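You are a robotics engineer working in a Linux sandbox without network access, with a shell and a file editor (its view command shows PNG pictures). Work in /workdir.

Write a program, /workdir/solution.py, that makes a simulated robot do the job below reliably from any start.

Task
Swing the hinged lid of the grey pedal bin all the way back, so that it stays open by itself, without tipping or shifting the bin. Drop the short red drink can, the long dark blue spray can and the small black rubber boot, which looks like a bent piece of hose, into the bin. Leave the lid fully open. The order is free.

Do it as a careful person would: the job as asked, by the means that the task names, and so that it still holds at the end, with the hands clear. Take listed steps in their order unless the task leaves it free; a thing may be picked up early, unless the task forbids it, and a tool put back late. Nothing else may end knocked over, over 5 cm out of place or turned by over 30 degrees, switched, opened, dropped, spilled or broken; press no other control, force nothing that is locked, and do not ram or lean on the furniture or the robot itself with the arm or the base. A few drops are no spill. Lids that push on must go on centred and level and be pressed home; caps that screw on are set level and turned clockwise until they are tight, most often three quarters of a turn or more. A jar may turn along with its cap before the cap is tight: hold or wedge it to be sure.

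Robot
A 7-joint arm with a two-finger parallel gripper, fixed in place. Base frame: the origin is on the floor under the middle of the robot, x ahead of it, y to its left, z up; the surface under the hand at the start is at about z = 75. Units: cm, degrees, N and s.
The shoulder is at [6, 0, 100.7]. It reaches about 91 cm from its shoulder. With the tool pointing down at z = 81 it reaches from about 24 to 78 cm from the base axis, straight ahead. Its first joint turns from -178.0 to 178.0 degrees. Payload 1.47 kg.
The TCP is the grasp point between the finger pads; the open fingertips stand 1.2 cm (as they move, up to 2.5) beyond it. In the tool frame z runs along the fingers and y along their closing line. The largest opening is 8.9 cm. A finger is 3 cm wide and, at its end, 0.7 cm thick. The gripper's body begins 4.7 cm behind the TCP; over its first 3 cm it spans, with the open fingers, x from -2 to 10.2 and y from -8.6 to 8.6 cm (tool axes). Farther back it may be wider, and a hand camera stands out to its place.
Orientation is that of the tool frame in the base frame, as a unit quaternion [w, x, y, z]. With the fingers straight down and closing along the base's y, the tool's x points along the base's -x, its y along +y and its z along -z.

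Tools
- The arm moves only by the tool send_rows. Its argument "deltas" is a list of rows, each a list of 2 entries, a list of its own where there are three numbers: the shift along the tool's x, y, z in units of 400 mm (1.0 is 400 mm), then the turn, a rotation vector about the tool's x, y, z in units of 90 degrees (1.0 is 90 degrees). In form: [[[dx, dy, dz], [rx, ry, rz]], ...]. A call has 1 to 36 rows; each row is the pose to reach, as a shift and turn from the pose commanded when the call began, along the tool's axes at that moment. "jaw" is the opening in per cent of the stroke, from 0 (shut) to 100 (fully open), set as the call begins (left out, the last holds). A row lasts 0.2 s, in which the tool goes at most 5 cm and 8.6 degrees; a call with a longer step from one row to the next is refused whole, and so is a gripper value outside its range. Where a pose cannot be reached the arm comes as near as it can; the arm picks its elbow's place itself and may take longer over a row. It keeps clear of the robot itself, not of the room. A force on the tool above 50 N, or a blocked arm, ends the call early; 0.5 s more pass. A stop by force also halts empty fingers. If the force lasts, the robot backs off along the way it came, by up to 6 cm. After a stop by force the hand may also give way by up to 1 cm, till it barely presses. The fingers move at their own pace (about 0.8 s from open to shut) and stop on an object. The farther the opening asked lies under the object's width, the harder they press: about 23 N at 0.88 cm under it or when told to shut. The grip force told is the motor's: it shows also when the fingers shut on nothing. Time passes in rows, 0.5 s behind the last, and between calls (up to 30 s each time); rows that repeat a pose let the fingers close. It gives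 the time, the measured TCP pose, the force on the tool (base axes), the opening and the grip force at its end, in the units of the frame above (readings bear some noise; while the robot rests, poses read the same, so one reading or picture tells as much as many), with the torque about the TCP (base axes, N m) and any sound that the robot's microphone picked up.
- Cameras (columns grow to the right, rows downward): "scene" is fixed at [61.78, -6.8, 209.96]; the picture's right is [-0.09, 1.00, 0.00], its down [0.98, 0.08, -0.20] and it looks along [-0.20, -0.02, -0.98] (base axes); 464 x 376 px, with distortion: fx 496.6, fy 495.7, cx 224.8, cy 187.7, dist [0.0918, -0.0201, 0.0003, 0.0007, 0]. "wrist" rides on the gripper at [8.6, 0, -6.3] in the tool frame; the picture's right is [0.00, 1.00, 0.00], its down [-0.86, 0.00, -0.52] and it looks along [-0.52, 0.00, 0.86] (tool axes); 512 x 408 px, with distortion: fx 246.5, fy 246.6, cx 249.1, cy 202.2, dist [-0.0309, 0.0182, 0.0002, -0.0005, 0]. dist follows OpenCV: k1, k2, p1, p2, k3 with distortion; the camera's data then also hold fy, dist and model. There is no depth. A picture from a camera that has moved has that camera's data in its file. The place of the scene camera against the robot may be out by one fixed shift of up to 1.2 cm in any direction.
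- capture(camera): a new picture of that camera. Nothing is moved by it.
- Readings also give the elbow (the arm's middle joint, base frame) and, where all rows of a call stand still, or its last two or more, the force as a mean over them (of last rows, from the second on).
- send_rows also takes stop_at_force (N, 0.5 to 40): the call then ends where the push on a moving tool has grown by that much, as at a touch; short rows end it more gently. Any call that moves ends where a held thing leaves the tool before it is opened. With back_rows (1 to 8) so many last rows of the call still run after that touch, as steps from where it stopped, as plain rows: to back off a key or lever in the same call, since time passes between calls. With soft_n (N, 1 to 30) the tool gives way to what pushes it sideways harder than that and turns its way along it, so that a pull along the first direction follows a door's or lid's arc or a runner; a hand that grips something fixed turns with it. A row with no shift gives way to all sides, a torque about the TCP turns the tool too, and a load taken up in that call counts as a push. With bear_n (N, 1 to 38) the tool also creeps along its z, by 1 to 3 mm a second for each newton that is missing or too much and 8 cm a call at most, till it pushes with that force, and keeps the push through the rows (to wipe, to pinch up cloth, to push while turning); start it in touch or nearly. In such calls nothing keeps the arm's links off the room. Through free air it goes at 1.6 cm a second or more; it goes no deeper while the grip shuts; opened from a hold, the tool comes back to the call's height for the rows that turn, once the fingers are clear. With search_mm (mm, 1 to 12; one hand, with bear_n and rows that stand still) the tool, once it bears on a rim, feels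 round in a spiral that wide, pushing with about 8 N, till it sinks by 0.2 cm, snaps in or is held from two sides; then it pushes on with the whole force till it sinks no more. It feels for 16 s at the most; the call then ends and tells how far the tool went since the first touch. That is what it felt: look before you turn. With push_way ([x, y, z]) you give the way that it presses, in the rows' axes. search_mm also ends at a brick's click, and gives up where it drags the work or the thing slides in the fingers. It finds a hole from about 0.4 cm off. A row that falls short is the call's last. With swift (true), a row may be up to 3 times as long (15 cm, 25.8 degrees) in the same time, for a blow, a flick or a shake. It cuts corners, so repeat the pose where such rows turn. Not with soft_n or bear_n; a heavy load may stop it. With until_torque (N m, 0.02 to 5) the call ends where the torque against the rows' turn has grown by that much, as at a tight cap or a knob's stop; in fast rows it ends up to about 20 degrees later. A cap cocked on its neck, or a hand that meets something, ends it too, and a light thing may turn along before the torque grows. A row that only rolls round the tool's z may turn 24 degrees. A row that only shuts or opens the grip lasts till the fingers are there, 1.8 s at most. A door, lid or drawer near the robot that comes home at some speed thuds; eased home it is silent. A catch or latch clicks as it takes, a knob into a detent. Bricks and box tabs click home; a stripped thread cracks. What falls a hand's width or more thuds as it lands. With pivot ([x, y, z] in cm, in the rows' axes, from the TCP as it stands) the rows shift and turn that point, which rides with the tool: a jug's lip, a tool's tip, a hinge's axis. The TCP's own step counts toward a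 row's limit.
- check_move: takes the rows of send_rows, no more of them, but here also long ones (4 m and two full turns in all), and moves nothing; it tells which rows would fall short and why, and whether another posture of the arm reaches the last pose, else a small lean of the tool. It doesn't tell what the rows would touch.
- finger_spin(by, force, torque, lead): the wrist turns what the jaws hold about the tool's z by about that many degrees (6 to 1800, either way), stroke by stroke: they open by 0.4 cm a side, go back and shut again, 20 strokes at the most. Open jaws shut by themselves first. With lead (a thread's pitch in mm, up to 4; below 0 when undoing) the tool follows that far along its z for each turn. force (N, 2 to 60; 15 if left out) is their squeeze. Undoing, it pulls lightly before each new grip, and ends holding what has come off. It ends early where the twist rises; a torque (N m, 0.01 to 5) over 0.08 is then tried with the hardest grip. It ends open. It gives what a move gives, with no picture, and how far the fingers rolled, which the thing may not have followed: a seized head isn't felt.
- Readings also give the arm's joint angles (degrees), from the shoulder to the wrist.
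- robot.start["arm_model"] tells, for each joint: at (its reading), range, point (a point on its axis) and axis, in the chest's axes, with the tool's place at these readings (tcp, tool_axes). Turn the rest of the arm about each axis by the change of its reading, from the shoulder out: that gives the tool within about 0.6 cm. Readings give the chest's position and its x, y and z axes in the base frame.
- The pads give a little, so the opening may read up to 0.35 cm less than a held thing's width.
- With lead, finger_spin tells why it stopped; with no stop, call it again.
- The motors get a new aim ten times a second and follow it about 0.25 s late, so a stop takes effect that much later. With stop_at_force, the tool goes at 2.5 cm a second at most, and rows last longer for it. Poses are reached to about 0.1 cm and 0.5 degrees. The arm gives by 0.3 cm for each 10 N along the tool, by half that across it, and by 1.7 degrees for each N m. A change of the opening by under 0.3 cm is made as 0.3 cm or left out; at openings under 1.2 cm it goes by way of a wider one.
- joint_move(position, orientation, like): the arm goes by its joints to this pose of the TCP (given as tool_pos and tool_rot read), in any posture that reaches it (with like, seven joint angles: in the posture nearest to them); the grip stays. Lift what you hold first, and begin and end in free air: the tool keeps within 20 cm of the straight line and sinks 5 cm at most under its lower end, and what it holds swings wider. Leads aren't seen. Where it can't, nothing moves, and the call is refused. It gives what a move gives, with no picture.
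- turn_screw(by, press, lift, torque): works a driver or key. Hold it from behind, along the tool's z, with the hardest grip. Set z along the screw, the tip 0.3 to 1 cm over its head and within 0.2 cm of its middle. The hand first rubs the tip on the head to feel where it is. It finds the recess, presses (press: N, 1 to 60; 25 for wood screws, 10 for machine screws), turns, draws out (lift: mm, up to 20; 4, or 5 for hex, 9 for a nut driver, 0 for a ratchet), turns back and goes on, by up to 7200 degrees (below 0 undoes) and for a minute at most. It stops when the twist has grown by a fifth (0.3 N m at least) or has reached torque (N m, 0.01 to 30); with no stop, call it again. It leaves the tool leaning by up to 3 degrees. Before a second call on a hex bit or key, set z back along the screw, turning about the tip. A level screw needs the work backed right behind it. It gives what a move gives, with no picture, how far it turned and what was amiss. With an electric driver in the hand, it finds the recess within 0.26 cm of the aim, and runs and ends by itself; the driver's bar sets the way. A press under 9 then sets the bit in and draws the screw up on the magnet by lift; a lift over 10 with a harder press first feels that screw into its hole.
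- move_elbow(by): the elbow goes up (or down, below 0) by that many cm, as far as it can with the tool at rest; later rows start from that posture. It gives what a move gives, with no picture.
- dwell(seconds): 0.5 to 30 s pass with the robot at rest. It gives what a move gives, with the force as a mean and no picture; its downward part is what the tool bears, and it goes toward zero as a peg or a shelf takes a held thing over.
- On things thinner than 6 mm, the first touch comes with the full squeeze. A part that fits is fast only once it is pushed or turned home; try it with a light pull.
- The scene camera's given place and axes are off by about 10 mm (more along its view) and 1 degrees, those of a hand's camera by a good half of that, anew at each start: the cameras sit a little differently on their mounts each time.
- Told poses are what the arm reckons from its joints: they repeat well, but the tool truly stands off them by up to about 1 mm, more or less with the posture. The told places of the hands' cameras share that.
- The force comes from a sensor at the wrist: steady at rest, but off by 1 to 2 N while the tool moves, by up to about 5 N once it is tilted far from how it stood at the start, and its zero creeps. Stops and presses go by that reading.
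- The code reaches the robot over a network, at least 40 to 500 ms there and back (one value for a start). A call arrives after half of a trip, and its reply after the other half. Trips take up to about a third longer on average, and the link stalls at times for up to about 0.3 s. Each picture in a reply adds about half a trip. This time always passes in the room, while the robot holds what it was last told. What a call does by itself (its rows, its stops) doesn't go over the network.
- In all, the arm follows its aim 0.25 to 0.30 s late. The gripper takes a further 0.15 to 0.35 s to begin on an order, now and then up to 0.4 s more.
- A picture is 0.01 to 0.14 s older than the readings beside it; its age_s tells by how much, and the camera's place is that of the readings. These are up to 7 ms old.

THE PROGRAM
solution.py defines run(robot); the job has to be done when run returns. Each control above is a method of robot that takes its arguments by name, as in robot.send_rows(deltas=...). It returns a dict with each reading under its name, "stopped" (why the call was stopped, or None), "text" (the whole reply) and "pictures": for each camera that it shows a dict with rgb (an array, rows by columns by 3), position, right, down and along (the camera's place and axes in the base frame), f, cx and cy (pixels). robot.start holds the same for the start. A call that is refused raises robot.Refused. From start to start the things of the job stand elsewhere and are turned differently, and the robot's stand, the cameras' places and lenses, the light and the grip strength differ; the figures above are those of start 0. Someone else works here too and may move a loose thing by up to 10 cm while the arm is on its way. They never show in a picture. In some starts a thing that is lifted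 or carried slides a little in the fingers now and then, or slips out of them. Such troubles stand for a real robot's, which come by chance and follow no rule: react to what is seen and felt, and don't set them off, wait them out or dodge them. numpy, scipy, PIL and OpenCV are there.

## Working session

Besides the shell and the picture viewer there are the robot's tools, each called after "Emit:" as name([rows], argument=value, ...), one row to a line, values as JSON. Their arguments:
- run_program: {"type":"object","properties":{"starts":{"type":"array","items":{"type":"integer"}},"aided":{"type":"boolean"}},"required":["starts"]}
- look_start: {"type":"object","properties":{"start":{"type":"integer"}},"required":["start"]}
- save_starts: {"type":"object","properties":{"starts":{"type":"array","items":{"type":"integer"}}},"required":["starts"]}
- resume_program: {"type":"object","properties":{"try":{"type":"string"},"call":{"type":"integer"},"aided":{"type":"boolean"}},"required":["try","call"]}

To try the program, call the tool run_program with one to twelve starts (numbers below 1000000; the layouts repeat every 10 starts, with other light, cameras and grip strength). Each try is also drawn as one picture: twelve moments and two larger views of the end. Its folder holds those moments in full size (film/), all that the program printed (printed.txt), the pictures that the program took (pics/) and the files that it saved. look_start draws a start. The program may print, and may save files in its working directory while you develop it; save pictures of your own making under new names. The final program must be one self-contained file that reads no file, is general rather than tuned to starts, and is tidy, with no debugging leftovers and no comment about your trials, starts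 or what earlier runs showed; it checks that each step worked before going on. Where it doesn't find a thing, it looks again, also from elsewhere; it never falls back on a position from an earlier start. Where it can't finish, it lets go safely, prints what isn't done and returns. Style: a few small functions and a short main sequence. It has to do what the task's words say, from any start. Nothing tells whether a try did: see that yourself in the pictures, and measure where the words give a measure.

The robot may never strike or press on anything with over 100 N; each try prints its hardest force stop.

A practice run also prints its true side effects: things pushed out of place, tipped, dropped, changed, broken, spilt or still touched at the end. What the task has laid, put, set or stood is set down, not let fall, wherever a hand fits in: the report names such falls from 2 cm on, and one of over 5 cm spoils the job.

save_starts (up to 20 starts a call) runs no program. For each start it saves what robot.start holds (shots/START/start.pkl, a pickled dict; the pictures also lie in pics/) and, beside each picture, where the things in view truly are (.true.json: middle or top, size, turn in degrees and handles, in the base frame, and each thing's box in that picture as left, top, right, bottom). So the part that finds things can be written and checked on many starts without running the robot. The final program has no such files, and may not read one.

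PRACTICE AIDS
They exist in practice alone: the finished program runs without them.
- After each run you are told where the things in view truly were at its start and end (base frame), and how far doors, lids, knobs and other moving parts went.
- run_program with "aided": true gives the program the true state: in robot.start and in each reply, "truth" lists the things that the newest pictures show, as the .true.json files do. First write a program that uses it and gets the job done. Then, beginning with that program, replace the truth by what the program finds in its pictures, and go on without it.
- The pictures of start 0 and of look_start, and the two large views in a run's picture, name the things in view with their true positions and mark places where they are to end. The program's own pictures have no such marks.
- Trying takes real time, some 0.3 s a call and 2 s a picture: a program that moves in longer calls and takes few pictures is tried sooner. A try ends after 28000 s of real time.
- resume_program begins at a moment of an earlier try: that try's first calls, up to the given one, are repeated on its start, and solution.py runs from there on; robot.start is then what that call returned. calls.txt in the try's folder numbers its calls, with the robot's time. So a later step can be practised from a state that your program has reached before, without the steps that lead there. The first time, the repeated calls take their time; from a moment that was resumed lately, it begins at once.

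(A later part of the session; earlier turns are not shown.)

View /workdir/tmp/v.png

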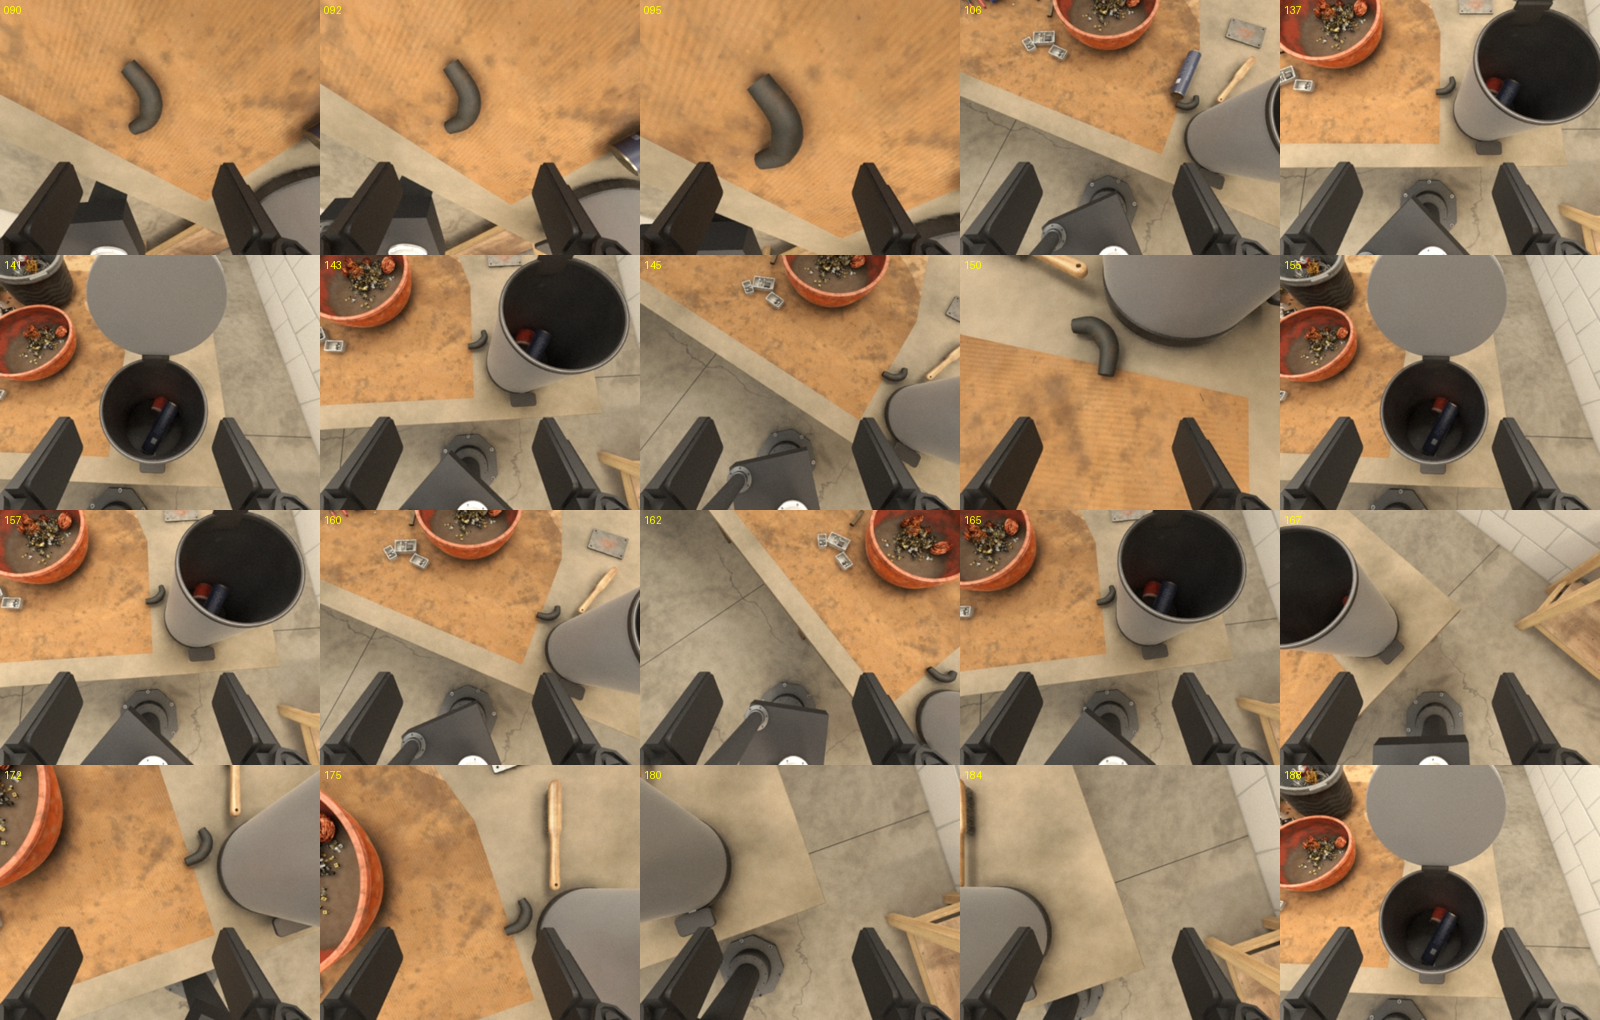

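```bash
cd /workdir && cat dev/p1_geom.py dev/p2_vision.py
```

```text
"""Swing the pedal bin's lid open and drop the drink can, the spray can and the boot into the bin.

Units are cm, degrees and N. Poses are 4 x 4 matrices in the base frame; most helpers take stacks of them.
"""
from collections import deque, namedtuple
from contextlib import suppress

import cv2
import numpy as np
from numpy.linalg import inv, norm
from scipy import ndimage
from scipy.spatial import KDTree
from scipy.spatial.transform import Rotation

X, Y, Z = np.eye(3)
TABLE = 75.0
PEDESTAL, REACH = 18.0, 90.0
ROUNDS = 20

# The bin's frame stands on the table under its middle, with x pointing from the lid's tab to the hinge.
RIM, MOUTH, OUTER = 34.7, 11.5, 12.4
HINGE, TAB, WIDE_OPEN = (12.5, 0, 34.9), 25.7, 94.0

# A thing at rest is a tube round a spine. It is gripped across one of its sites (x, y, z, yaw), or turned by a skew.
Thing = namedtuple('Thing', 'name colour radius spine sites skews')
ANY_WAY = range(0, 180, 20)
SHAPES = (Thing('drink can', 'red', 3.25, [(-2.4, 0, 0), (2.4, 0, 0)], [(0, 0, 0, 0)], [0, 90]),
          Thing('boot', 'black', 1.5, [(-4.6, -3, 0), (-2.6, -0.8, 0), (0, 0, 0), (2.6, -0.8, 0), (4.6, -3, 0)],
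                [(0, 0, 0, 0), (-2.9, -1.1, 0, 36), (2.9, -1.1, 0, -36)], [0, -20, 20, -40, 40]),
          Thing('boot', 'black', 1.5, [(-4.8, 0, 0), (0, 0, 0), (2.6, 0, 1.3), (4.2, 0, 4)],
                [(0, 0, 0, 0), (-2.4, 0, 0, 0), (2, 0, 0, 0)], [0, -20, 20, -40, 40]),
          Thing('spray can', 'blue', 2.8, [(-10, 0, 0), (10, 0, 0)], [(0, 0, 0, 0), (-5, 0, 0, 0), (5, 0, 0, 0)], [0]))
# A can that stands on end, and the height of its top.
ON_END = {'drink can': (Thing('drink can', 'red', 3.25, [(0, 0, -2.4), (0, 0, 2.4)], [(0, 0, 0, 0)], ANY_WAY), 6.6),
          'spray can': (Thing('spray can', 'dark', 2.8, [(0, 0, -2), (0, 0, 17)], [(0, 0, 14.8, 0)], ANY_WAY), 20.6)}
Find = namedtuple('Find', 'thing pose match')
Held = namedtuple('Held', 'thing pose path')


class Trouble(Exception):
    """A step did not work."""


# ---------------------------------------------------------------- geometry

def shift(x=0, y=0, z=0):
    offset = np.stack(np.broadcast_arrays(x, y, z), -1)
    pose = np.tile(np.eye(4), offset.shape[:-1] + (1, 1))
    pose[..., :3, 3] = offset
    return pose


def turn(axis, angle):
    pose = shift(np.zeros(np.shape(angle)))
    turns = Rotation.from_rotvec(np.outer(angle, axis), degrees=True)
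    pose[..., :3, :3] = turns.as_matrix().reshape(pose[..., :3, :3].shape)
    return pose


def stand(x, y, yaw=0, height=0):
    return shift(x, y, TABLE + height) @ turn(Z, yaw)


def aim(pitch):
    """The tool pointing along x, dipped by `pitch`, with its camera on top."""
    return turn(Y, pitch) @ np.array([[0, 0, 1, 0], [0, -1, 0, 0], [1, 0, 0, 0], [0, 0, 0, 1]])


def apply(pose, points):
    return np.asarray(points) @ np.swapaxes(pose[..., :3, :3], -1, -2) + pose[..., None, :3, 3]


def twist(pose):
    """The rotation vector of a pose."""
    return Rotation.from_matrix(pose[..., :3, :3]).as_rotvec(degrees=True)


def arc(radius, height, first=0, last=360, count=48):
    angles = np.radians(np.linspace(first, last, count, endpoint=False) + (last - first) / count / 2)
    return np.column_stack([radius * np.cos(angles), radius * np.sin(angles), np.full(count, height)])


def grid(*axes):
    return np.stack(np.meshgrid(*axes, indexing='ij'), -1)


def search(score, guess, span, step):
    """Coarse-to-fine grid search for the parameters of the highest score."""
    for _ in range(3):
        trials = grid(*[g + np.arange(-s, s + d / 2, d) for g, s, d in zip(guess, span, step)]).reshape(-1, len(span))
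        scores = score(*trials.T)
        guess, span, step = trials[scores.argmax()], np.minimum(span, np.multiply(step, 2 / 3)), np.divide(step, 3)
    return guess, scores.max()


# ---------------------------------------------------------------- seeing

def edge(start, end, outward, count=8):
    """Pairs of points just inside and just outside a straight edge."""
    line = np.linspace(start, end, count)
    return np.array([line - outward, line + outward])


def mirrored(*edges):
    half = np.concatenate(edges, 1)
    return np.concatenate([half, half * [1, -1, 1]], 1)


# Outlines as pairs of points. The first of each pair is darker; for the lid it is less warm in colour.
FINGER_EDGES = mirrored(edge((1.5, 5.27, -2.4), (1.5, 5.18, 0.9), 0.06 * Y, 12),
                        edge((1.5, 4.65, 1.07), (1.5, 5.1, 1.07), 0.07 * Z, 6),
                        edge((1.2, 4.45, 1), (-1.1, 4.45, 1), 0.1 * Z, 12),
                        edge((-1.26, 4.45, 0.8), (-1.4, 4.45, -2.2), -0.15 * X, 12))
FINGER_BOX = grid([-1.9, 1.9], [4.1, 6, 8, 10, 13], [-4.5, -2, 1.4]).reshape(-1, 3)
LID_EDGES = np.array([arc(OUTER - 0.6, RIM + 1.2), arc(OUTER + 0.6, RIM + 1.2)])
LID_FACE = np.vstack([arc(radius, RIM + 2, count=2 * radius) for radius in (3, 6, 9)])
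BIN_FLOOR = np.vstack([arc(radius, 4, count=6 * radius) for radius in range(1, 11)])
MOUTH_EDGES = np.array([arc(MOUTH - 0.25, RIM), arc(MOUTH + 0.25, RIM)])
PEDAL_EDGES = mirrored(edge((-17.4, 0.3, 3.8), (-17.4, 3.8, 3.8), -0.5 * X, 6),
                       edge((-13.3, 4.7, 3.8), (-16.7, 4.7, 3.8), 0.5 * Y, 6))
BAND_EDGES = mirrored(*[np.array([arc(12.3, z + d, 118, 156, 12), arc(12.3, z - d, 118, 156, 12)])
                        for z, d in ((RIM, -0.25), (RIM - 0.87, 0.25))])
CELL, MATCH, WIDEST = 0.4, 0.53, 1.6
TOP_VIEW = grid(np.arange(-40, REACH + 15, CELL), np.arange(-REACH - 15, REACH + 15, CELL), [TABLE])[:, :, 0]
BASIN_LEVEL = TOP_VIEW[::5, ::5] + 11 * Z


class View:
    """A picture as maps of lightness, redness, warmth and silveriness, to be read at places in the room."""

    def __init__(self, picture, tool, offset=0, grey=0):
        self.lens, self.tool = picture, tool
        self.axes = np.column_stack([picture[name] for name in ('right', 'down', 'along')])
        self.eye = picture['position'] + tool[:3, :3] @ (offset + np.zeros(3))
        self.colours = np.log(cv2.GaussianBlur(np.float32(picture['rgb']), (0, 0), 1) + 4.0) - grey
        r, g, b = np.moveaxis(self.colours, -1, 0)
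        self.light, self.red, self.warm = (r + g + b) / 3, r - 1.5 * g + 0.5 * b, r - b
        self.silver = self.light - self.warm

    def pixels(self, points):
        local = (points - self.eye) @ self.axes
        x, y = np.moveaxis(np.clip(local[..., :2] / np.maximum(local[..., 2:], 1e-3), -WIDEST, WIDEST), -1, 0)
        lens, rr = self.lens, x * x + y * y
        k1, k2, p1, p2, k3 = lens.get('dist', np.zeros(5))
        gain = 1 + rr * (k1 + rr * (k2 + rr * k3)) + 2 * (p1 * y + p2 * x)
        return np.array([lens['cy'] + lens.get('fy', lens['f']) * (y * gain + p1 * rr),
                         lens['cx'] + lens['f'] * (x * gain + p2 * rr)])

    def frames(self, points):
        """Whether these points lie inside the picture, clear of its border."""
        return np.all(np.abs(self.pixels(points).T / self.light.shape - 0.5) < 0.48)

    def in_range(self, places, first):
        """Which places are within reach and, for a first search, not in line with the robot's dark pedestal."""
        nearest = np.interp(first * places[..., 2], [0, self.eye[2]], [PEDESTAL, norm(self.eye[:2])])
        return (nearest < norm(places[..., :2], axis=-1)) & (norm(places[..., :2], axis=-1) < REACH)

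    def read(self, image, points):
        """The map's values at these points; NaN where they are out of sight."""
        return ndimage.map_coordinates(image, self.pixels(points), order=1, cval=np.nan)

    def contrast(self, image, poses, edges, full=0.4):
        """How clearly an outline shows at each pose, from -1 to 1."""
        inside, outside = (self.read(image, apply(poses, side)) for side in edges)
        return np.nan_to_num(np.tanh((outside - inside) / full)).mean(-1)

    def hide(self, points, margin=0):
        """Blank out the convex body that these points lie on and `margin` pixels round it, except in `silver`."""
        local = (points - self.eye) @ self.axes
        points = points[np.abs(local[:, :2]).max(1) < WIDEST * local[:, 2]]
        if len(points):
            hull = cv2.convexHull(np.int32(self.pixels(points)[::-1].T))
            covered = cv2.fillConvexPoly(np.zeros(self.light.shape, np.uint8), hull, 1)
            for image in (self.colours, self.light, self.red, self.warm):
                image[cv2.dilate(covered, None, iterations=margin) > 0] = np.nan


def camera_offset(views):
    """How far the hand's camera sits from its told place, going by the open fingers in its pictures."""
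    def score(x, y, z):
        return sum(view.contrast(view.light, view.tool @ shift(-x, -y, -z), FINGER_EDGES) for view in views)
    return search(score, (0, 0, 0), (1.4, 1.2, 1.8), (0.1, 0.1, 0.15))[0]


def spot_lid(view):
    """The middle of the shut lid, a grey disc on a browner ground, or None."""
    def score(x, y):
        face = view.read(view.warm, apply(stand(x, y), LID_FACE))
        grey = np.mean(face < np.nanmedian(view.warm) - 0.06, axis=-1)
        return grey * view.contrast(view.warm, stand(x, y), LID_EDGES, 0.08)
    middle, best = search(score, (40, 0), (50, 85), (1, 1))
    return middle if best > 0.66 else None


def grey_of(view, x, y):
    """The colour that the grey lid has in this picture."""
    patch = apply(stand(x, y), LID_FACE)
    return np.nanmedian([view.read(view.colours[..., c], patch) for c in range(3)], axis=1)


def fit_bin(view, edges, guess, span):
    """The bin's pose near a guess, going by one of its outlines, and how clearly that shows."""
    def score(x, y, yaw):
        return view.contrast(view.light, guess @ shift(x, y) @ turn(Z, yaw), edges)
    (x, y, yaw), clarity = search(score, (0, 0, 0), span, (0.3, 0.3, 3))
    return guess @ shift(x, y) @ turn(Z, yaw), clarity


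def enclosed(mask):
    """A mask with each of its patches filled out to a convex one."""
    filled = np.uint8(mask)
    for outline in cv2.findContours(filled, cv2.RETR_EXTERNAL, cv2.CHAIN_APPROX_SIMPLE)[0]:
        cv2.fillConvexPoly(filled, cv2.convexHull(outline), 1)
    return filled > 0


def colour_mask(view, colour, points):
    """Which points of a top view have a thing's colour, and which are in sight. Black within red does not count."""
    light, red, warm = (view.read(image, points) for image in (view.light, view.red, view.warm))
    seen = np.isfinite(light)
    if colour == 'red':
        mask = red > 0.33
    elif colour == 'blue':
        mask = ndimage.binary_closing(warm < -0.04, iterations=2)
    elif colour == 'dark':
        mask = (light < -0.6) & (red < 0.33)
    else:
        glow = light + warm / 2
        brightest = ndimage.maximum_filter(np.where(seen, glow, -np.inf), 17)
        ground = ndimage.minimum_filter(np.where(seen, brightest, np.inf), 17)
        mask = (glow < ground - 0.5) & (warm > -0.04) & (warm < 0.55) & ~enclosed(red > 0.33)
    return ndimage.binary_opening(mask), seen


def silhouette(thing, poses, eye, points):
    """For each pose of the thing, which of the lines of sight to these points meet its mantle."""
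    rays = (points - eye) / norm(points - eye, axis=-1, keepdims=True)
    spine, hits = np.moveaxis(apply(poses, thing.spine) - eye, 1, 0), False
    for a, b in zip(spine, spine[1:]):
        length = norm(b[0] - a[0])
        axis, middle = (b - a) / length, (a + b) / 2
        slope, start = axis @ rays.T, np.sum(axis * middle, 1, keepdims=True)
        across, nearest = 1 - slope ** 2, middle @ rays.T - slope * start
        depth = nearest ** 2 - across * (np.sum(middle ** 2, 1, keepdims=True) - start ** 2 - thing.radius ** 2)
        along = slope * (nearest - np.sqrt(np.abs(depth))) / (across + 1e-9) - start
        hits = hits | ((depth > 0) & (np.abs(along) < length / 2 + 0.1))
    return hits


def fit_thing(view, thing, points, blob, last):
    """The pose in which the thing best covers a blob of its colour; poses far from its last one count for less."""
    middle, length = points[blob].mean(0), norm(thing.spine, axis=1).max()
    span = max(2, length // 2)
    near = blob | (norm(points - middle, axis=1) < length + thing.radius + span)
    points, blob = points[near], blob[near]

    def score(x, y, yaw):
        poses = stand(x, y, yaw, thing.radius)
        hits = silhouette(thing, poses, view.eye, points)
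        doubt = norm((poses - last.pose)[:, :2, 3], axis=1) / 50 if last else 0
        return (hits & blob).sum(1) / (hits | blob).sum(1) - doubt
    (x, y, yaw), match = search(score, (*middle[:2], 0), (span, span, 180 if len(thing.spine) > 2 else 90), (1, 1, 15))
    return Find(thing, stand(x, y, yaw, thing.radius), match)


def blobs(view, thing, last):
    """The points in sight, and a mask over them for each patch of the thing's colour and size within reach.

    A first search passes over what is cut off by the picture's border.
    """
    points = TOP_VIEW + thing.radius * Z
    mask, seen = colour_mask(view, thing.colour, points)
    points, labels = points[seen], ndimage.label(mask)[0][seen]
    size = 2 * thing.radius * norm(np.diff(thing.spine, axis=0), axis=1).sum() / CELL ** 2
    areas = np.bincount(labels)
    for label in np.flatnonzero((areas > 0.4 * size) & (areas < 4 * size)):
        patch = points[labels == label]
        if view.in_range(patch.mean(0), not last) and view.frames(patch.mean(0) if last else patch):
            yield points, labels == label


def spot_end(view, thing, top, last=None):
    """A can standing on end, or None. It shows as a round rim, which at a new place must crown the can's mantle."""
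    probes = [arc(thing.radius + out, top, on, on + 360, 24) for out, on in ((0.2, 0), (-0.2, 0), (0, 4), (0, -4))]

    def score(x, y):
        outside, inside, ahead, behind = (view.read(view.silver, apply(stand(x, y), points)) for points in probes)
        across, along = np.abs(outside - inside), np.abs(ahead - behind)
        roundness = np.nan_to_num((across - along) / (across + along + 0.05)).mean(-1)
        return roundness * view.in_range(stand(x, y, 0, top)[:, :3, 3], not last)
    guess, span, least = (last.pose[:2, 3], (2, 2), 0.35) if last else ((40, 0), (50, 85), 0.52)
    middle, match = search(score, guess, span, (0.5, 0.5))
    find = Find(thing, stand(*middle, 0, thing.radius), match)
    return find if match > least and (last or shows_mantle(view, find)) else None


def shows_mantle(view, find):
    """Whether the thing's colour shows where its mantle should be."""
    hits = silhouette(find.thing, find.pose[None], view.eye, TOP_VIEW.reshape(-1, 3))[0]
    return np.sum(colour_mask(view, find.thing.colour, TOP_VIEW)[0].ravel()[hits]) > hits.sum() / 3


def locate(view, name, last=None):
    """The best match for a thing, standing or lying, or None."""
    if last and last.thing not in SHAPES:
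        return spot_end(view, *ON_END[name], last)
    if name in ON_END and (find := spot_end(view, *ON_END[name])):
        return find
    shapes = [thing for thing in SHAPES if thing.name == name]
    finds = [fit_thing(view, thing, *blob, last) for thing in shapes for blob in blobs(view, thing, last)]
    return max((find for find in finds if find.match > MATCH), key=lambda find: find.match, default=None)
```

```bash
cd /workdir && cat dev/p3_motion.py dev/p4_job.py; cat tmp/t_164.py; cat dev/build.sh; ls runs | tail -15
```

```text
# ---------------------------------------------------------------- planning

# Each joint's offset from the one before with the arm stretched upward, its axis and the range to plan in.
OFFSETS = [(6, 0, 100.7), (0, 0, 0), (0, 0, 29.3), (5.25, 0, 0), (-7.75, 0, 34.25), (0, 0, 0), (-7.6, 0, 9.7)]
AXES = np.array([Z, Y, Z, Y, Z, Y, Z])
LOWEST, HIGHEST = np.array([[-170, -110, -150, 36, -130, -90, -170], [170, 110, 150, 168, 130, 165, 170]])
SHOULDER, FLANGE = shift(*OFFSETS[0][:2]), shift(z=14.98) @ turn(Z, 180)
MAST = np.vstack([arc(2.7, z, count=8) + (-9, 16, 0) for z in range(75, 170, 3)])

# Spheres that cover the arm: link (7 is the tool), place in that link's frame, radius.
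HALF_HAND = ((0, 2, -8.5, 4), (0, 6.5, -6.2, 2.3), (0, 5, -2, 1.7), (-0.8, 4.8, 0.5, 0.8), (0.8, 4.8, 0.5, 0.8))
BODY = np.array([(1, 0, 6.5, 10, 5.5), (1, 0, 0, 14, 5.5), (1, 0, 0, 21, 5.3), (2, 5.25, 1, 0, 5.5), (3, 0, -7, 0, 5.2),
                 (3, -6.25, -7, 7.7, 5.2), (3, -7.75, 0, 9.7, 5), (3, -7.75, 0, 14.7, 4.8), (4, 0, -0.5, -14.5, 4.6),
                 (4, 0, -6, -7.5, 4.2), (4, 0, -5.5, 0, 5), (5, 0, 1, 0, 5), (5, -7.6, 0, -0.5, 4.6),
                 (5, -7.6, 0, 5.5, 4.3), (7, 0, 0, -14.2, 4.3), (7, 8.6, 0, -6.3, 2.5), (7, 5.4, 0, -9.2, 2)]
                + [(7, x, side * y, z, radius) for side in (-1, 1) for x, y, z, radius in HALF_HAND])
FINGERTIPS = np.array([(x, side * y, z) for x in (-1.5, 1.5) for side in (-1, 1)
                       for y, z in ((5.2, 1.2), (4, 2), (2.2, 2.5))])
RANDOM = np.random.default_rng(0)


def links(postures):
    """The frames of the seven links and of the tool."""
    frames = [np.eye(4)]
    for offset, axis, angle in zip(OFFSETS, AXES, np.moveaxis(postures, -1, 0)):
        frames.append(frames[-1] @ shift(*offset) @ turn(axis, angle))
    return np.stack(frames[1:] + [frames[-1] @ FLANGE], -3)


def solve(poses, postures, rounds):
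    """Move each posture toward its pose with the least joint motion; also tells which ones get there."""
    for _ in range(rounds):
        frames = links(postures)
        tool, axes = frames[:, 7], np.einsum('njab,jb->nja', frames[:, :7, :3, :3], AXES)
        error = np.hstack([(poses - tool)[:, :3, 3] / 30, np.radians(twist(poses @ inv(tool)))])
        jacobian = np.dstack([np.cross(axes, (tool[:, None] - frames[:, :7])[..., :3, 3]) / 30, axes])
        size = norm(error, axis=1, keepdims=True)
        step = error / np.maximum(1, size / 0.3)
        push = np.linalg.solve(jacobian.swapaxes(1, 2) @ jacobian + 1e-3 * np.eye(6), step[..., None])
        postures = np.clip(postures + np.degrees(jacobian @ push)[..., 0], LOWEST, HIGHEST)
    return postures, size[:, 0] < 0.003


def bearing(pose):
    """The direction from the shoulder to a pose."""
    x, y = np.moveaxis((pose - SHOULDER)[..., :2, 3], -1, 0)
    return np.degrees(np.arctan2(y, x))


def seeds(poses, swivel):
    """Rough postures for these poses, with the elbow swung aside by `swivel`."""
    postures = np.tile([0.0, -15, swivel, 100, 0, 60, 0], (len(poses), 1))
    postures[:, 0] = bearing(poses) - swivel
    postures[:, 6] = twist(inv(links(postures)[:, 7]) @ poses)[:, 2]
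    return postures


def beads(thing, pose):
    """Closely spaced points along a thing's spine."""
    count = 2 + int(np.ptp(thing.spine)) // 4
    return apply(pose, np.linspace(thing.spine[:-1], thing.spine[1:], count).reshape(-1, 3))


def shell(find):
    """Points on a found thing's surface."""
    return np.vstack([beads(find.thing, find.pose) + find.thing.radius * way for way in (X, -X, Y, -Y, Z)])


class Room:
    """What is known of the surroundings, and how clear of them the arm stays."""

    def __init__(self):
        self.bin, self.lid, self.inside = None, 0, None
        self.left = deque(dict.fromkeys(thing.name for thing in SHAPES))
        self.finds, self.tried, self.target, self.held = {}, [], 'lid', None
        self.red = np.zeros(BASIN_LEVEL.shape[:2], bool)

    def bin_parts(self):
        """Points on the bin's wall, on its pedal and on its lid."""
        if self.bin is None:
            return []
        wall = np.vstack([arc(radius, z) for radius in (MOUTH, OUTER) for z in np.linspace(0, RIM, 18)])
        lid = np.vstack([arc(radius, z) - HINGE[0] * X for radius in np.linspace(2, OUTER, 6) for z in (0, 3)])
        return [apply(self.bin, wall), apply(self.bin, PEDAL_EDGES[1]),
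                apply(self.bin @ shift(*HINGE) @ turn(Y, self.lid), lid)]

    def basin(self):
        """Points on the rim of the red basin, which is far wider than the drink can."""
        patches = ndimage.label(self.red, np.ones((3, 3)))[0]
        return BASIN_LEVEL[self.red & (np.bincount(patches.ravel())[patches] > 25)]

    def obstacles(self):
        """Points on the robot's mast, the basin, the bin and the things that are not in turn."""
        others = [shell(find) for name, find in self.finds.items() if name != self.target]
        return KDTree(np.vstack([MAST, self.basin()] + self.bin_parts() + others))

    def gaps(self, postures, floor=TABLE + 2):
        """The free space round each sphere of the arm and of what it holds."""
        spheres = BODY
        if self.held:
            thing, pose, _ = self.held
            spheres = np.vstack([BODY, [(7, *bead, thing.radius + 0.5) for bead in beads(thing, pose)]])
        frames = links(postures)[..., spheres[:, 0].astype(int), :3, :]
        points = np.sum(frames[..., :3] * spheres[:, None, 1:4], -1) + frames[..., 3]
        distance = self.obstacles().query(points, distance_upper_bound=12)[0]
        return np.minimum(distance, points[..., 2] - floor) - spheres[:, 4]

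    def brink(self, places):
        """A penalty for carrying a thing on the robot's side of the bin, toward the table's edge."""
        return (np.minimum(apply(inv(self.bin), places)[..., 0], 0) / 6) ** 2 if self.held else 0


def crowding(gaps, margin):
    return np.sum(np.maximum(margin - gaps, 0) ** 2, -1)


def plan(room, now, paths, penalties=0, least=0):
    """The best of several tool paths that the arm can follow with a gap of `least`, and the posture to begin it in."""
    starts = [np.tile(now, (len(paths), 1))] + [seeds(paths[:, 0], swivel) for swivel in (-60, -25, 0, 25, 60)]
    costs = np.tile(penalties + np.zeros(len(paths)), len(starts))
    paths = np.tile(paths, (len(starts), 1, 1, 1))
    track = [solve(paths[:, 0], np.vstack(starts), 25)]
    for poses in paths.swapaxes(0, 1)[1:]:
        track.append(solve(poses, track[-1][0], 4))
    postures, reached = (np.stack(part, 1) for part in zip(*track))
    gaps = room.gaps(postures, TABLE - 3).min(1)
    spare = np.minimum(postures - LOWEST, HIGHEST - postures).min(1)
    costs += crowding(gaps, 4) + crowding(spare, 12) / 20
    costs += norm(postures[:, 0, 2::2], axis=1) / 60 + norm(postures[:, 0] - now, axis=1) / 40
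    costs[~reached.all(1) | (gaps.min(1) < least)] = np.inf
    if np.isinf(costs.min()):
        raise Trouble('the arm cannot get there freely')
    return paths[costs.argmin()], postures[costs.argmin(), 0]


def route(room, start, goal):
    """The corners of a short and free way between two postures, found by narrowing down random detours."""
    def along(corners, count):
        legs = np.linspace(corners[..., :-1, :], corners[..., 1:, :], count, axis=-2)
        return np.concatenate(legs.swapaxes(0, -3), -2)

    def cost(ways):
        postures = along(ways, 12)
        places = links(postures)[..., 7, :3, 3]
        steps = norm(np.diff(places, axis=1), axis=-1) + norm(np.diff(postures, axis=1), axis=-1) / 4
        return np.sum(steps * (1 + crowding(room.gaps(postures[:, 1:]), 6) / 4 + room.brink(places[:, 1:])), 1)

    way = np.array([start, goal])
    gaps = room.gaps(along(way, 40))
    if not room.held and np.all(gaps > np.minimum(gaps[[0, -1]].min(0) - 0.5, 5)):
        return way
    way = np.linspace(start, goal, 4)
    for spread in np.geomspace(30, 3, 10):
        ways = np.tile(way, (120, 1, 1))
        ways[:, 1:3] = np.clip(way[1:3] + spread * RANDOM.normal(size=(120, 2, 7)), LOWEST, HIGHEST)
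        way = ways[cost(ways).argsort()[:8]].mean(0)
    if np.any(room.gaps(along(way, 30)) < np.minimum(gaps[[0, -1]].min(0) - 0.5, 1.5)):
        raise Trouble('found no free way')
    return way


# ---------------------------------------------------------------- moving

EMPTY = 1.0


class Arm:
    """The robot's controls and latest readings. A move that is refused or stopped raises Trouble."""

    def __init__(self, robot):
        self.robot, self.path = robot, None
        self.note(robot.start)
        self.offset, self.grey = 0, 0
        self.first_views = [View(robot.start['pictures']['wrist'], self.tool)]

    def note(self, reply):
        self.tool = shift(*reply['tool_pos'])
        self.tool[:3, :3] = Rotation.from_quat(np.roll(reply['tool_rot'], -1)).as_matrix()
        self.posture, self.force = np.array(reply['joint angles']), np.array(reply['force'])
        self.gap, self.thud = reply['finger_gap'], 'thud' in reply['text']

    def call(self, control, **arguments):
        try:
            reply = getattr(self.robot, control)(**arguments)
        except self.robot.Refused as refusal:
            raise Trouble(f'refused: {refusal}') from None
        self.note(reply)
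        if reply['stopped']:
            raise Trouble(reply['stopped'])

    def follow(self, poses, **options):
        """Take the tool through these poses in straight lines."""
        rows = [np.zeros((2, 3))]
        for pose in inv(self.tool) @ poses:
            row = np.array([pose[:3, 3], twist(pose)])
            count = int(max(norm(row - rows[-1], axis=1) / (3, 7))) + 1
            rows.extend(np.linspace(rows[-1], row, count + 1)[1:])
        self.call('send_rows', deltas=(np.array(rows[1:]) / [[40], [90]]).tolist(), **options)
        if norm((self.tool - poses[-1])[:3, 3]) > 1:
            raise Trouble('the hand fell short')

    def retrace(self):
        """Go back to the start of the path that the tool is on."""
        if self.path is not None:
            nearest = norm((self.path - self.tool)[:, :3, 3], axis=1).argmin()
            self.follow(self.path[max(nearest - 1, 0)::-1])
            self.path = None

    def jaw(self, percent):
        self.follow([self.tool] * 7, jaw=percent)

    def holds(self):
        self.jaw(0)
        return self.gap > EMPTY

    def travel(self, room, goal):
        """Go to a posture by a free way, in moves that are short enough to stay on it."""
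        corners = route(room, self.posture, goal)
        for start, end in zip(corners, corners[1:]):
            for posture in np.linspace(start, end, int(np.abs(end - start).max() / 45) + 2)[1:]:
                tool = links(posture)[7]
                self.call('joint_move', position=tool[:3, 3].tolist(), like=posture.tolist(),
                          orientation=np.roll(Rotation.from_matrix(tool[:3, :3]).as_quat(), 1).tolist())
                if room.held and self.gap < EMPTY:
                    raise Trouble('it slipped out of the fingers')

    def go(self, room, pose):
        self.travel(room, plan(room, self.posture, pose[None, None], least=1.5)[1])

    def close_in(self, room, offer, look=None, least=0):
        """Go to the start of the best path on offer, correcting it after each look, and return that path."""
        for _ in range(6):
            path, posture = plan(room, self.posture, *offer(room), least)
            if np.abs(posture - self.posture).max() < 6:
                self.path = path
                return path
            self.travel(room, posture)
            if look:
                look(self, room)
        raise Trouble('it does not keep still')

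    def look(self):
        """A picture from the hand with the open fingers blanked out. The first ones also calibrate the camera."""
        picture = self.robot.capture(camera='wrist')['pictures']['wrist']
        if len(self.first_views) < 3:
            self.first_views.append(View(picture, self.tool))
            self.offset = camera_offset(self.first_views)
        view = View(picture, self.tool, self.offset, self.grey)
        for side in (-1, 1):
            view.hide(apply(self.tool, FINGER_BOX * [1, side, 1]))
        return view


# ---------------------------------------------------------------- the lid

def outlook(direction, pitch):
    """A high pose near the robot from which the hand's camera overlooks the table."""
    return SHOULDER @ turn(Z, direction) @ shift(36, 0, 126) @ aim(pitch)


def facing(x, y):
    return stand(x, y, bearing(stand(x, y)))


def find_bin(arm, room):
    """Find the shut bin and which way it faces; its lid also gives the camera's white balance."""
    middle = spot_lid(View(arm.robot.capture(camera='scene')['pictures']['scene'], arm.tool))
    directions = [0, -35, 35, -70, 70]
    if middle is not None:
        room.bin = facing(*middle)
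        directions.insert(0, bearing(room.bin))
    for direction in directions:
        arm.go(room, outlook(direction, 36))
        view = arm.look()
        middle = spot_lid(view)
        if middle is not None:
            room.bin, clarity = fit_bin(view, PEDAL_EDGES, facing(*middle), (0.6, 0.6, 90))
            if clarity > 0.4:
                arm.grey = arm.grey + grey_of(view, *middle)
                return
    raise Trouble('the bin was not found')


def swings(room):
    """Paths on which a shut fingertip goes in under the lid's tab and raises it upright, and their penalties."""
    angles = np.r_[-5, -5, -5, np.arange(-4, 89, 4), 90]
    reach = TAB + np.r_[4.8, 2.4, np.zeros(len(angles) - 2)]
    corners = room.bin @ shift(*HINGE) @ turn(Y, angles) @ shift(-reach) @ turn(Y, -angles)
    yaw, pitch = grid((0, -13, 13, -26, 26), (10, 18, 26)).reshape(-1, 2).T
    hands = turn(Z, yaw) @ aim(pitch) @ shift(-1.4, -0.6 * np.sign(yaw), -2.5)
    return corners @ hands[:, None], np.abs(yaw) / 10 + pitch / 5


def look_at_band(arm, room):
    room.bin, clarity = fit_bin(arm.look(), BAND_EDGES, room.bin, (2.1, 2.1, 0))
    if clarity < 0.35:
        raise Trouble('the bin is not where it was seen')


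def ease_back(arm, room):
    """Nudge the upright lid on, and tell whether its stop was felt."""
    onward, free = room.bin[:3, 0], arm.force
    for _ in range(40):
        arm.follow([shift(*0.08 * onward) @ arm.tool])
        if (free - arm.force) @ onward > 1.2:
            return True
    return False


def lid_stands_open(arm, room):
    """See from above whether the lid stays up by itself; note where the bin's mouth is and how its floor looks."""
    room.lid = WIDE_OPEN
    for back, pitch in ((10, 34), (14, 22)):
        arm.go(room, room.bin @ shift(-back, 0, 59) @ aim(pitch))
        view = arm.look()
        pose, clarity = fit_bin(view, MOUTH_EDGES, room.bin, (11, 11, 0))
        if clarity > 0.55:
            floor = view.read(ndimage.gaussian_filter(view.light, 2), apply(pose, BIN_FLOOR))
            room.bin, room.inside = pose, floor - np.median(floor)
            return True
    room.lid = 0
    return False


def open_lid(arm, room):
    """Lift the lid by its tab, swing it upright and ease it onto its stop."""
    room.target = 'lid'
    find_bin(arm, room)
    path = arm.close_in(room, swings, look_at_band, least=-np.inf)
    arm.jaw(0)
    arm.follow(path[:3], stop_at_force=3)
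    arm.follow(path[3:], stop_at_force=5)
    room.lid, arm.path = WIDE_OPEN, None
    if not ease_back(arm, room):
        print("The lid's stop was not felt, so it may not be all the way back.")
    arm.follow([arm.tool @ shift(z=-7)])
    arm.jaw(100)


# ---------------------------------------------------------------- the things

ROLLS, DIPS = (0, -12, 12, -25, 25, -38, 38), (0, 12, 24, 35, 46)


def viewpoints(room):
    """Poses that between them show the table and the foot of the bin all round."""
    afar = [outlook(bearing(room.bin) + side + RANDOM.uniform(-8, 8), 48) for side in (45, 75, 15, -30)]
    return afar + [facing(*room.bin[:2, 3]) @ shift(x, y, 32) @ aim(60) for y in (29, -29) for x in (-10, 8)]


def look_at_table(arm, room):
    """A picture from the hand with the bin blanked out; what it shows of the basin is noted."""
    view = arm.look()
    for part in room.bin_parts():
        view.hide(part, margin=5)
    red = view.read(view.red, BASIN_LEVEL)
    room.red = np.where(np.isnan(red), room.red, red > 0.3)
    return view


def take_stock(view, room):
    """Note the things that show. The cans come first and are blanked out, as their dark sides can pass for the boot."""
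    for name in sorted(room.left, key=lambda name: name == 'boot'):
        if find := locate(view, name):
            room.finds[name] = find
            view.hide(shell(find), margin=3)


def survey(arm, room, poses):
    """Tell whether the thing in turn shows where it was last seen, or else from one of these poses."""
    last = room.finds.pop(room.target, None)
    for pose in ([outlook(bearing(last.pose), 48)] if last else []) + poses:
        with suppress(Trouble):
            arm.go(room, pose)
        take_stock(look_at_table(arm, room), room)
        if room.target in room.finds:
            return True
    return False


def look_at_target(arm, room):
    find = locate(look_at_table(arm, room), room.target, room.finds[room.target])
    if not find:
        raise Trouble('no longer where it was seen')
    room.finds[room.target] = find


def grips(room):
    """Paths on which the open fingers come down astride the thing in turn, and their penalties.

    The fingers stop short of the table and the palm short of the thing. Grips that are askew, leaning or shallow rank
    lower, as do those that have failed.
    """
    thing, pose, _ = room.finds[room.target]
    site, flip, skew, roll, dip = grid(range(len(thing.sites)), (0, 180), thing.skews, ROLLS, DIPS).reshape(-1, 5).T
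    x, y, z, yaw = np.array(thing.sites)[site].T
    poses = pose @ shift(x, y, z) @ turn(Z, yaw + flip + skew) @ turn(X, roll) @ aim(90 - dip)
    short = (TABLE + 0.35 - apply(poses, FINGERTIPS)[..., 2].min(1)) / -poses[:, 2, 2]
    short = np.maximum(short, np.interp(dip, (35, 46), (0.5, 1.7)))
    paths = poses[:, None] @ shift(z=-short[:, None] - [13, 9.5, 6, 3, 0])
    depth = (2.5 - short) * np.cos(np.radians(dip)) + 1.5 * np.sin(np.radians(dip))
    penalties = 10 * (site > 0) + np.abs(skew) / 6 + np.abs(roll) / 3 + dip / 8 + 40 * (depth < 0.7)
    for failed in room.tried:
        penalties += 8 * (norm((paths[:, -1] - failed) * [1, 1, 1, 0.2], axis=(1, 2)) < 0.5)
    along, across, _ = np.abs(apply(inv(poses), beads(thing, pose))).T
    sound = (depth > 0) & np.all((along > 2.7) | (across < 2.9), axis=0)
    return paths[sound], penalties[sound]


def pick_up(arm, room):
    """Close in on the next thing, look once more from just above it, then grip it and lift it."""
    room.target = room.left[0]
    if not survey(arm, room, viewpoints(room)):
        raise Trouble('not found on the table')
    path = arm.close_in(room, grips, look_at_target)
    thing, pose, _ = room.finds[room.target]
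    room.tried.append(path[-1])
    arm.follow(path[:3], stop_at_force=4)
    look_at_target(arm, room)
    change = (room.finds[room.target].pose - pose)[:2, 3]
    if norm(change) > 2:
        raise Trouble('it has moved')
    arm.path = shift(*change) @ path
    arm.follow(arm.path[2:], stop_at_force=4)
    arm.jaw(0)
    if abs(arm.gap - 2 * thing.radius) > 1.2:
        arm.jaw(100)
        raise Trouble('the grip missed')
    room.held = Held(thing, inv(room.tried.pop()) @ pose, arm.path)
    arm.retrace()


def drops(room):
    """Paths that lower the held thing into the middle of the bin's mouth, and their penalties."""
    thing, held, _ = room.held
    yaw, pitch, depth = grid((0, -20, 20, -40, 40), (0, 15, 30, 45, 60), (1, 4, 7)).reshape(-1, 3).T
    poses = turn(Z, yaw) @ aim(pitch)
    spine = apply(poses @ held, thing.spine)
    low, high = spine.min(1), spine.max(1)
    x, y, _ = -(low + high).T / 2
    ends = room.bin @ shift(x, y, RIM - depth + thing.radius - low[:, 2]) @ poses
    paths = shift(z=np.outer(depth + 6, [1, 0.7, 0.35, 0])) @ ends[:, None]
    return paths, np.maximum(norm((high - low)[:, :2], axis=1) - 6, 0) ** 2 / 5 + np.abs(pitch - 45) / 15 - depth


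def let_go(arm, room):
    """Open the hand and withdraw it; tell whether something was heard to land."""
    arm.jaw(100)
    room.held, landed = None, arm.thud
    arm.retrace()
    return landed


def fell_in(arm, room):
    """Tell whether something new shows on the bin's floor."""
    before = room.inside
    return lid_stands_open(arm, room) and np.mean(np.abs(room.inside - before) > 0.25) > 0.02


def drop_in(arm, room):
    """Carry the held thing over the bin, lower it into the mouth and let go; then make sure where it went."""
    try:
        arm.follow(arm.close_in(room, drops, least=1), stop_at_force=4)
    except Trouble:
        if arm.holds():
            raise
    landed = let_go(arm, room)
    if survey(arm, room, [] if landed else viewpoints(room)):
        raise Trouble('it is back on the table')
    if not (landed or fell_in(arm, room)):
        raise Trouble('it was lost on the way')
    room.left.remove(room.target)


def free_hand(arm, room):
    """Go back the way the hand came and open it; a thing that is still held is set down where it lay."""
    with suppress(Trouble):
        arm.retrace()
    arm.path = None
    if room.held and arm.holds():
        path = arm.close_in(room, lambda room: (room.held.path[None], 0), least=-np.inf)
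        with suppress(Trouble):
            arm.follow(path, stop_at_force=3)
    let_go(arm, room)


def run(robot):
    """Do one step a round; after a setback, go on with another thing and come back to this one."""
    arm, room = Arm(robot), Room()
    for _ in range(ROUNDS):
        try:
            free_hand(arm, room)
            if room.bin is None or not lid_stands_open(arm, room):
                open_lid(arm, room)
            elif room.left:
                pick_up(arm, room)
                drop_in(arm, room)
            else:
                return
        except Trouble as trouble:
            print(f'Trouble with the {room.target}: {trouble}.')
            room.left.rotate(-1)
    with suppress(Trouble):
        free_hand(arm, room)
    print('Not done:', ', '.join(['lid'] * (not room.lid) + list(room.left)) or 'the last look at the lid')
import json
__name__='x'; exec(open('tmp/t_tall.py').read())
def view(n,grey=0):
    pic={k:(np.array(v) if isinstance(v,list) else v) for k,v in json.load(open(f'runs/037_start164/pics/{n:03d}_wrist.json')).items()}
    pic['rgb']=np.array(Image.open(f'runs/037_start164/pics/{n:03d}_wrist.png').convert('RGB'))
    cam=shift(*pic['position']); cam[:3,:3]=np.column_stack([pic[k] for k in ('right','down','along')])
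    m=shift(8.6,0,-6.3); m[:3,:3]=np.array([[0,1,0],[-0.857,0,-0.515],[-0.515,0,0.857]]).T
    return pic,cam@inv(m)
pic,tool=view(12); grey=grey_of(View(pic,tool),28.2,-56.5)
room=Room(); room.lid=WIDE_OPEN; room.bin=stand(28.3,-56.6,-45); a=Fake()
for n in (170,172,174,180,183,185,188,197,199,201,212,214,216):
    pic,tool=view(n); a.S=dict(pic=pic,tool=tool,offset=0,grey=grey); v=look_at_table(a,room)
    f=locate(v,'spray can'); keep=ON_END; ON_END={}; g=locate(v,'spray can'); ON_END=keep
    print(n,f and (f.thing.colour,f.pose[:2,3].round(1),round(float(f.match),2)),'| lying',g and round(float(g.match),2))
#!/bin/sh
cd /workdir
cat dev/p1_geom.py dev/p2_vision.py dev/p3_motion.py dev/p4_job.py > tmp/clean.py
if [ "$1" = debug ]; then cat tmp/clean.py dev/debug.py > solution.py; else cp tmp/clean.py solution.py; fi
python3 -c "import solution"; rm -rf __pycache__
042_start25
042_start27
042_start28
042_start31
042_start36
043_start170
043_start171
043_start172
043_start173
043_start174
043_start175
043_start176
043_start177
043_start178
043_start179
```

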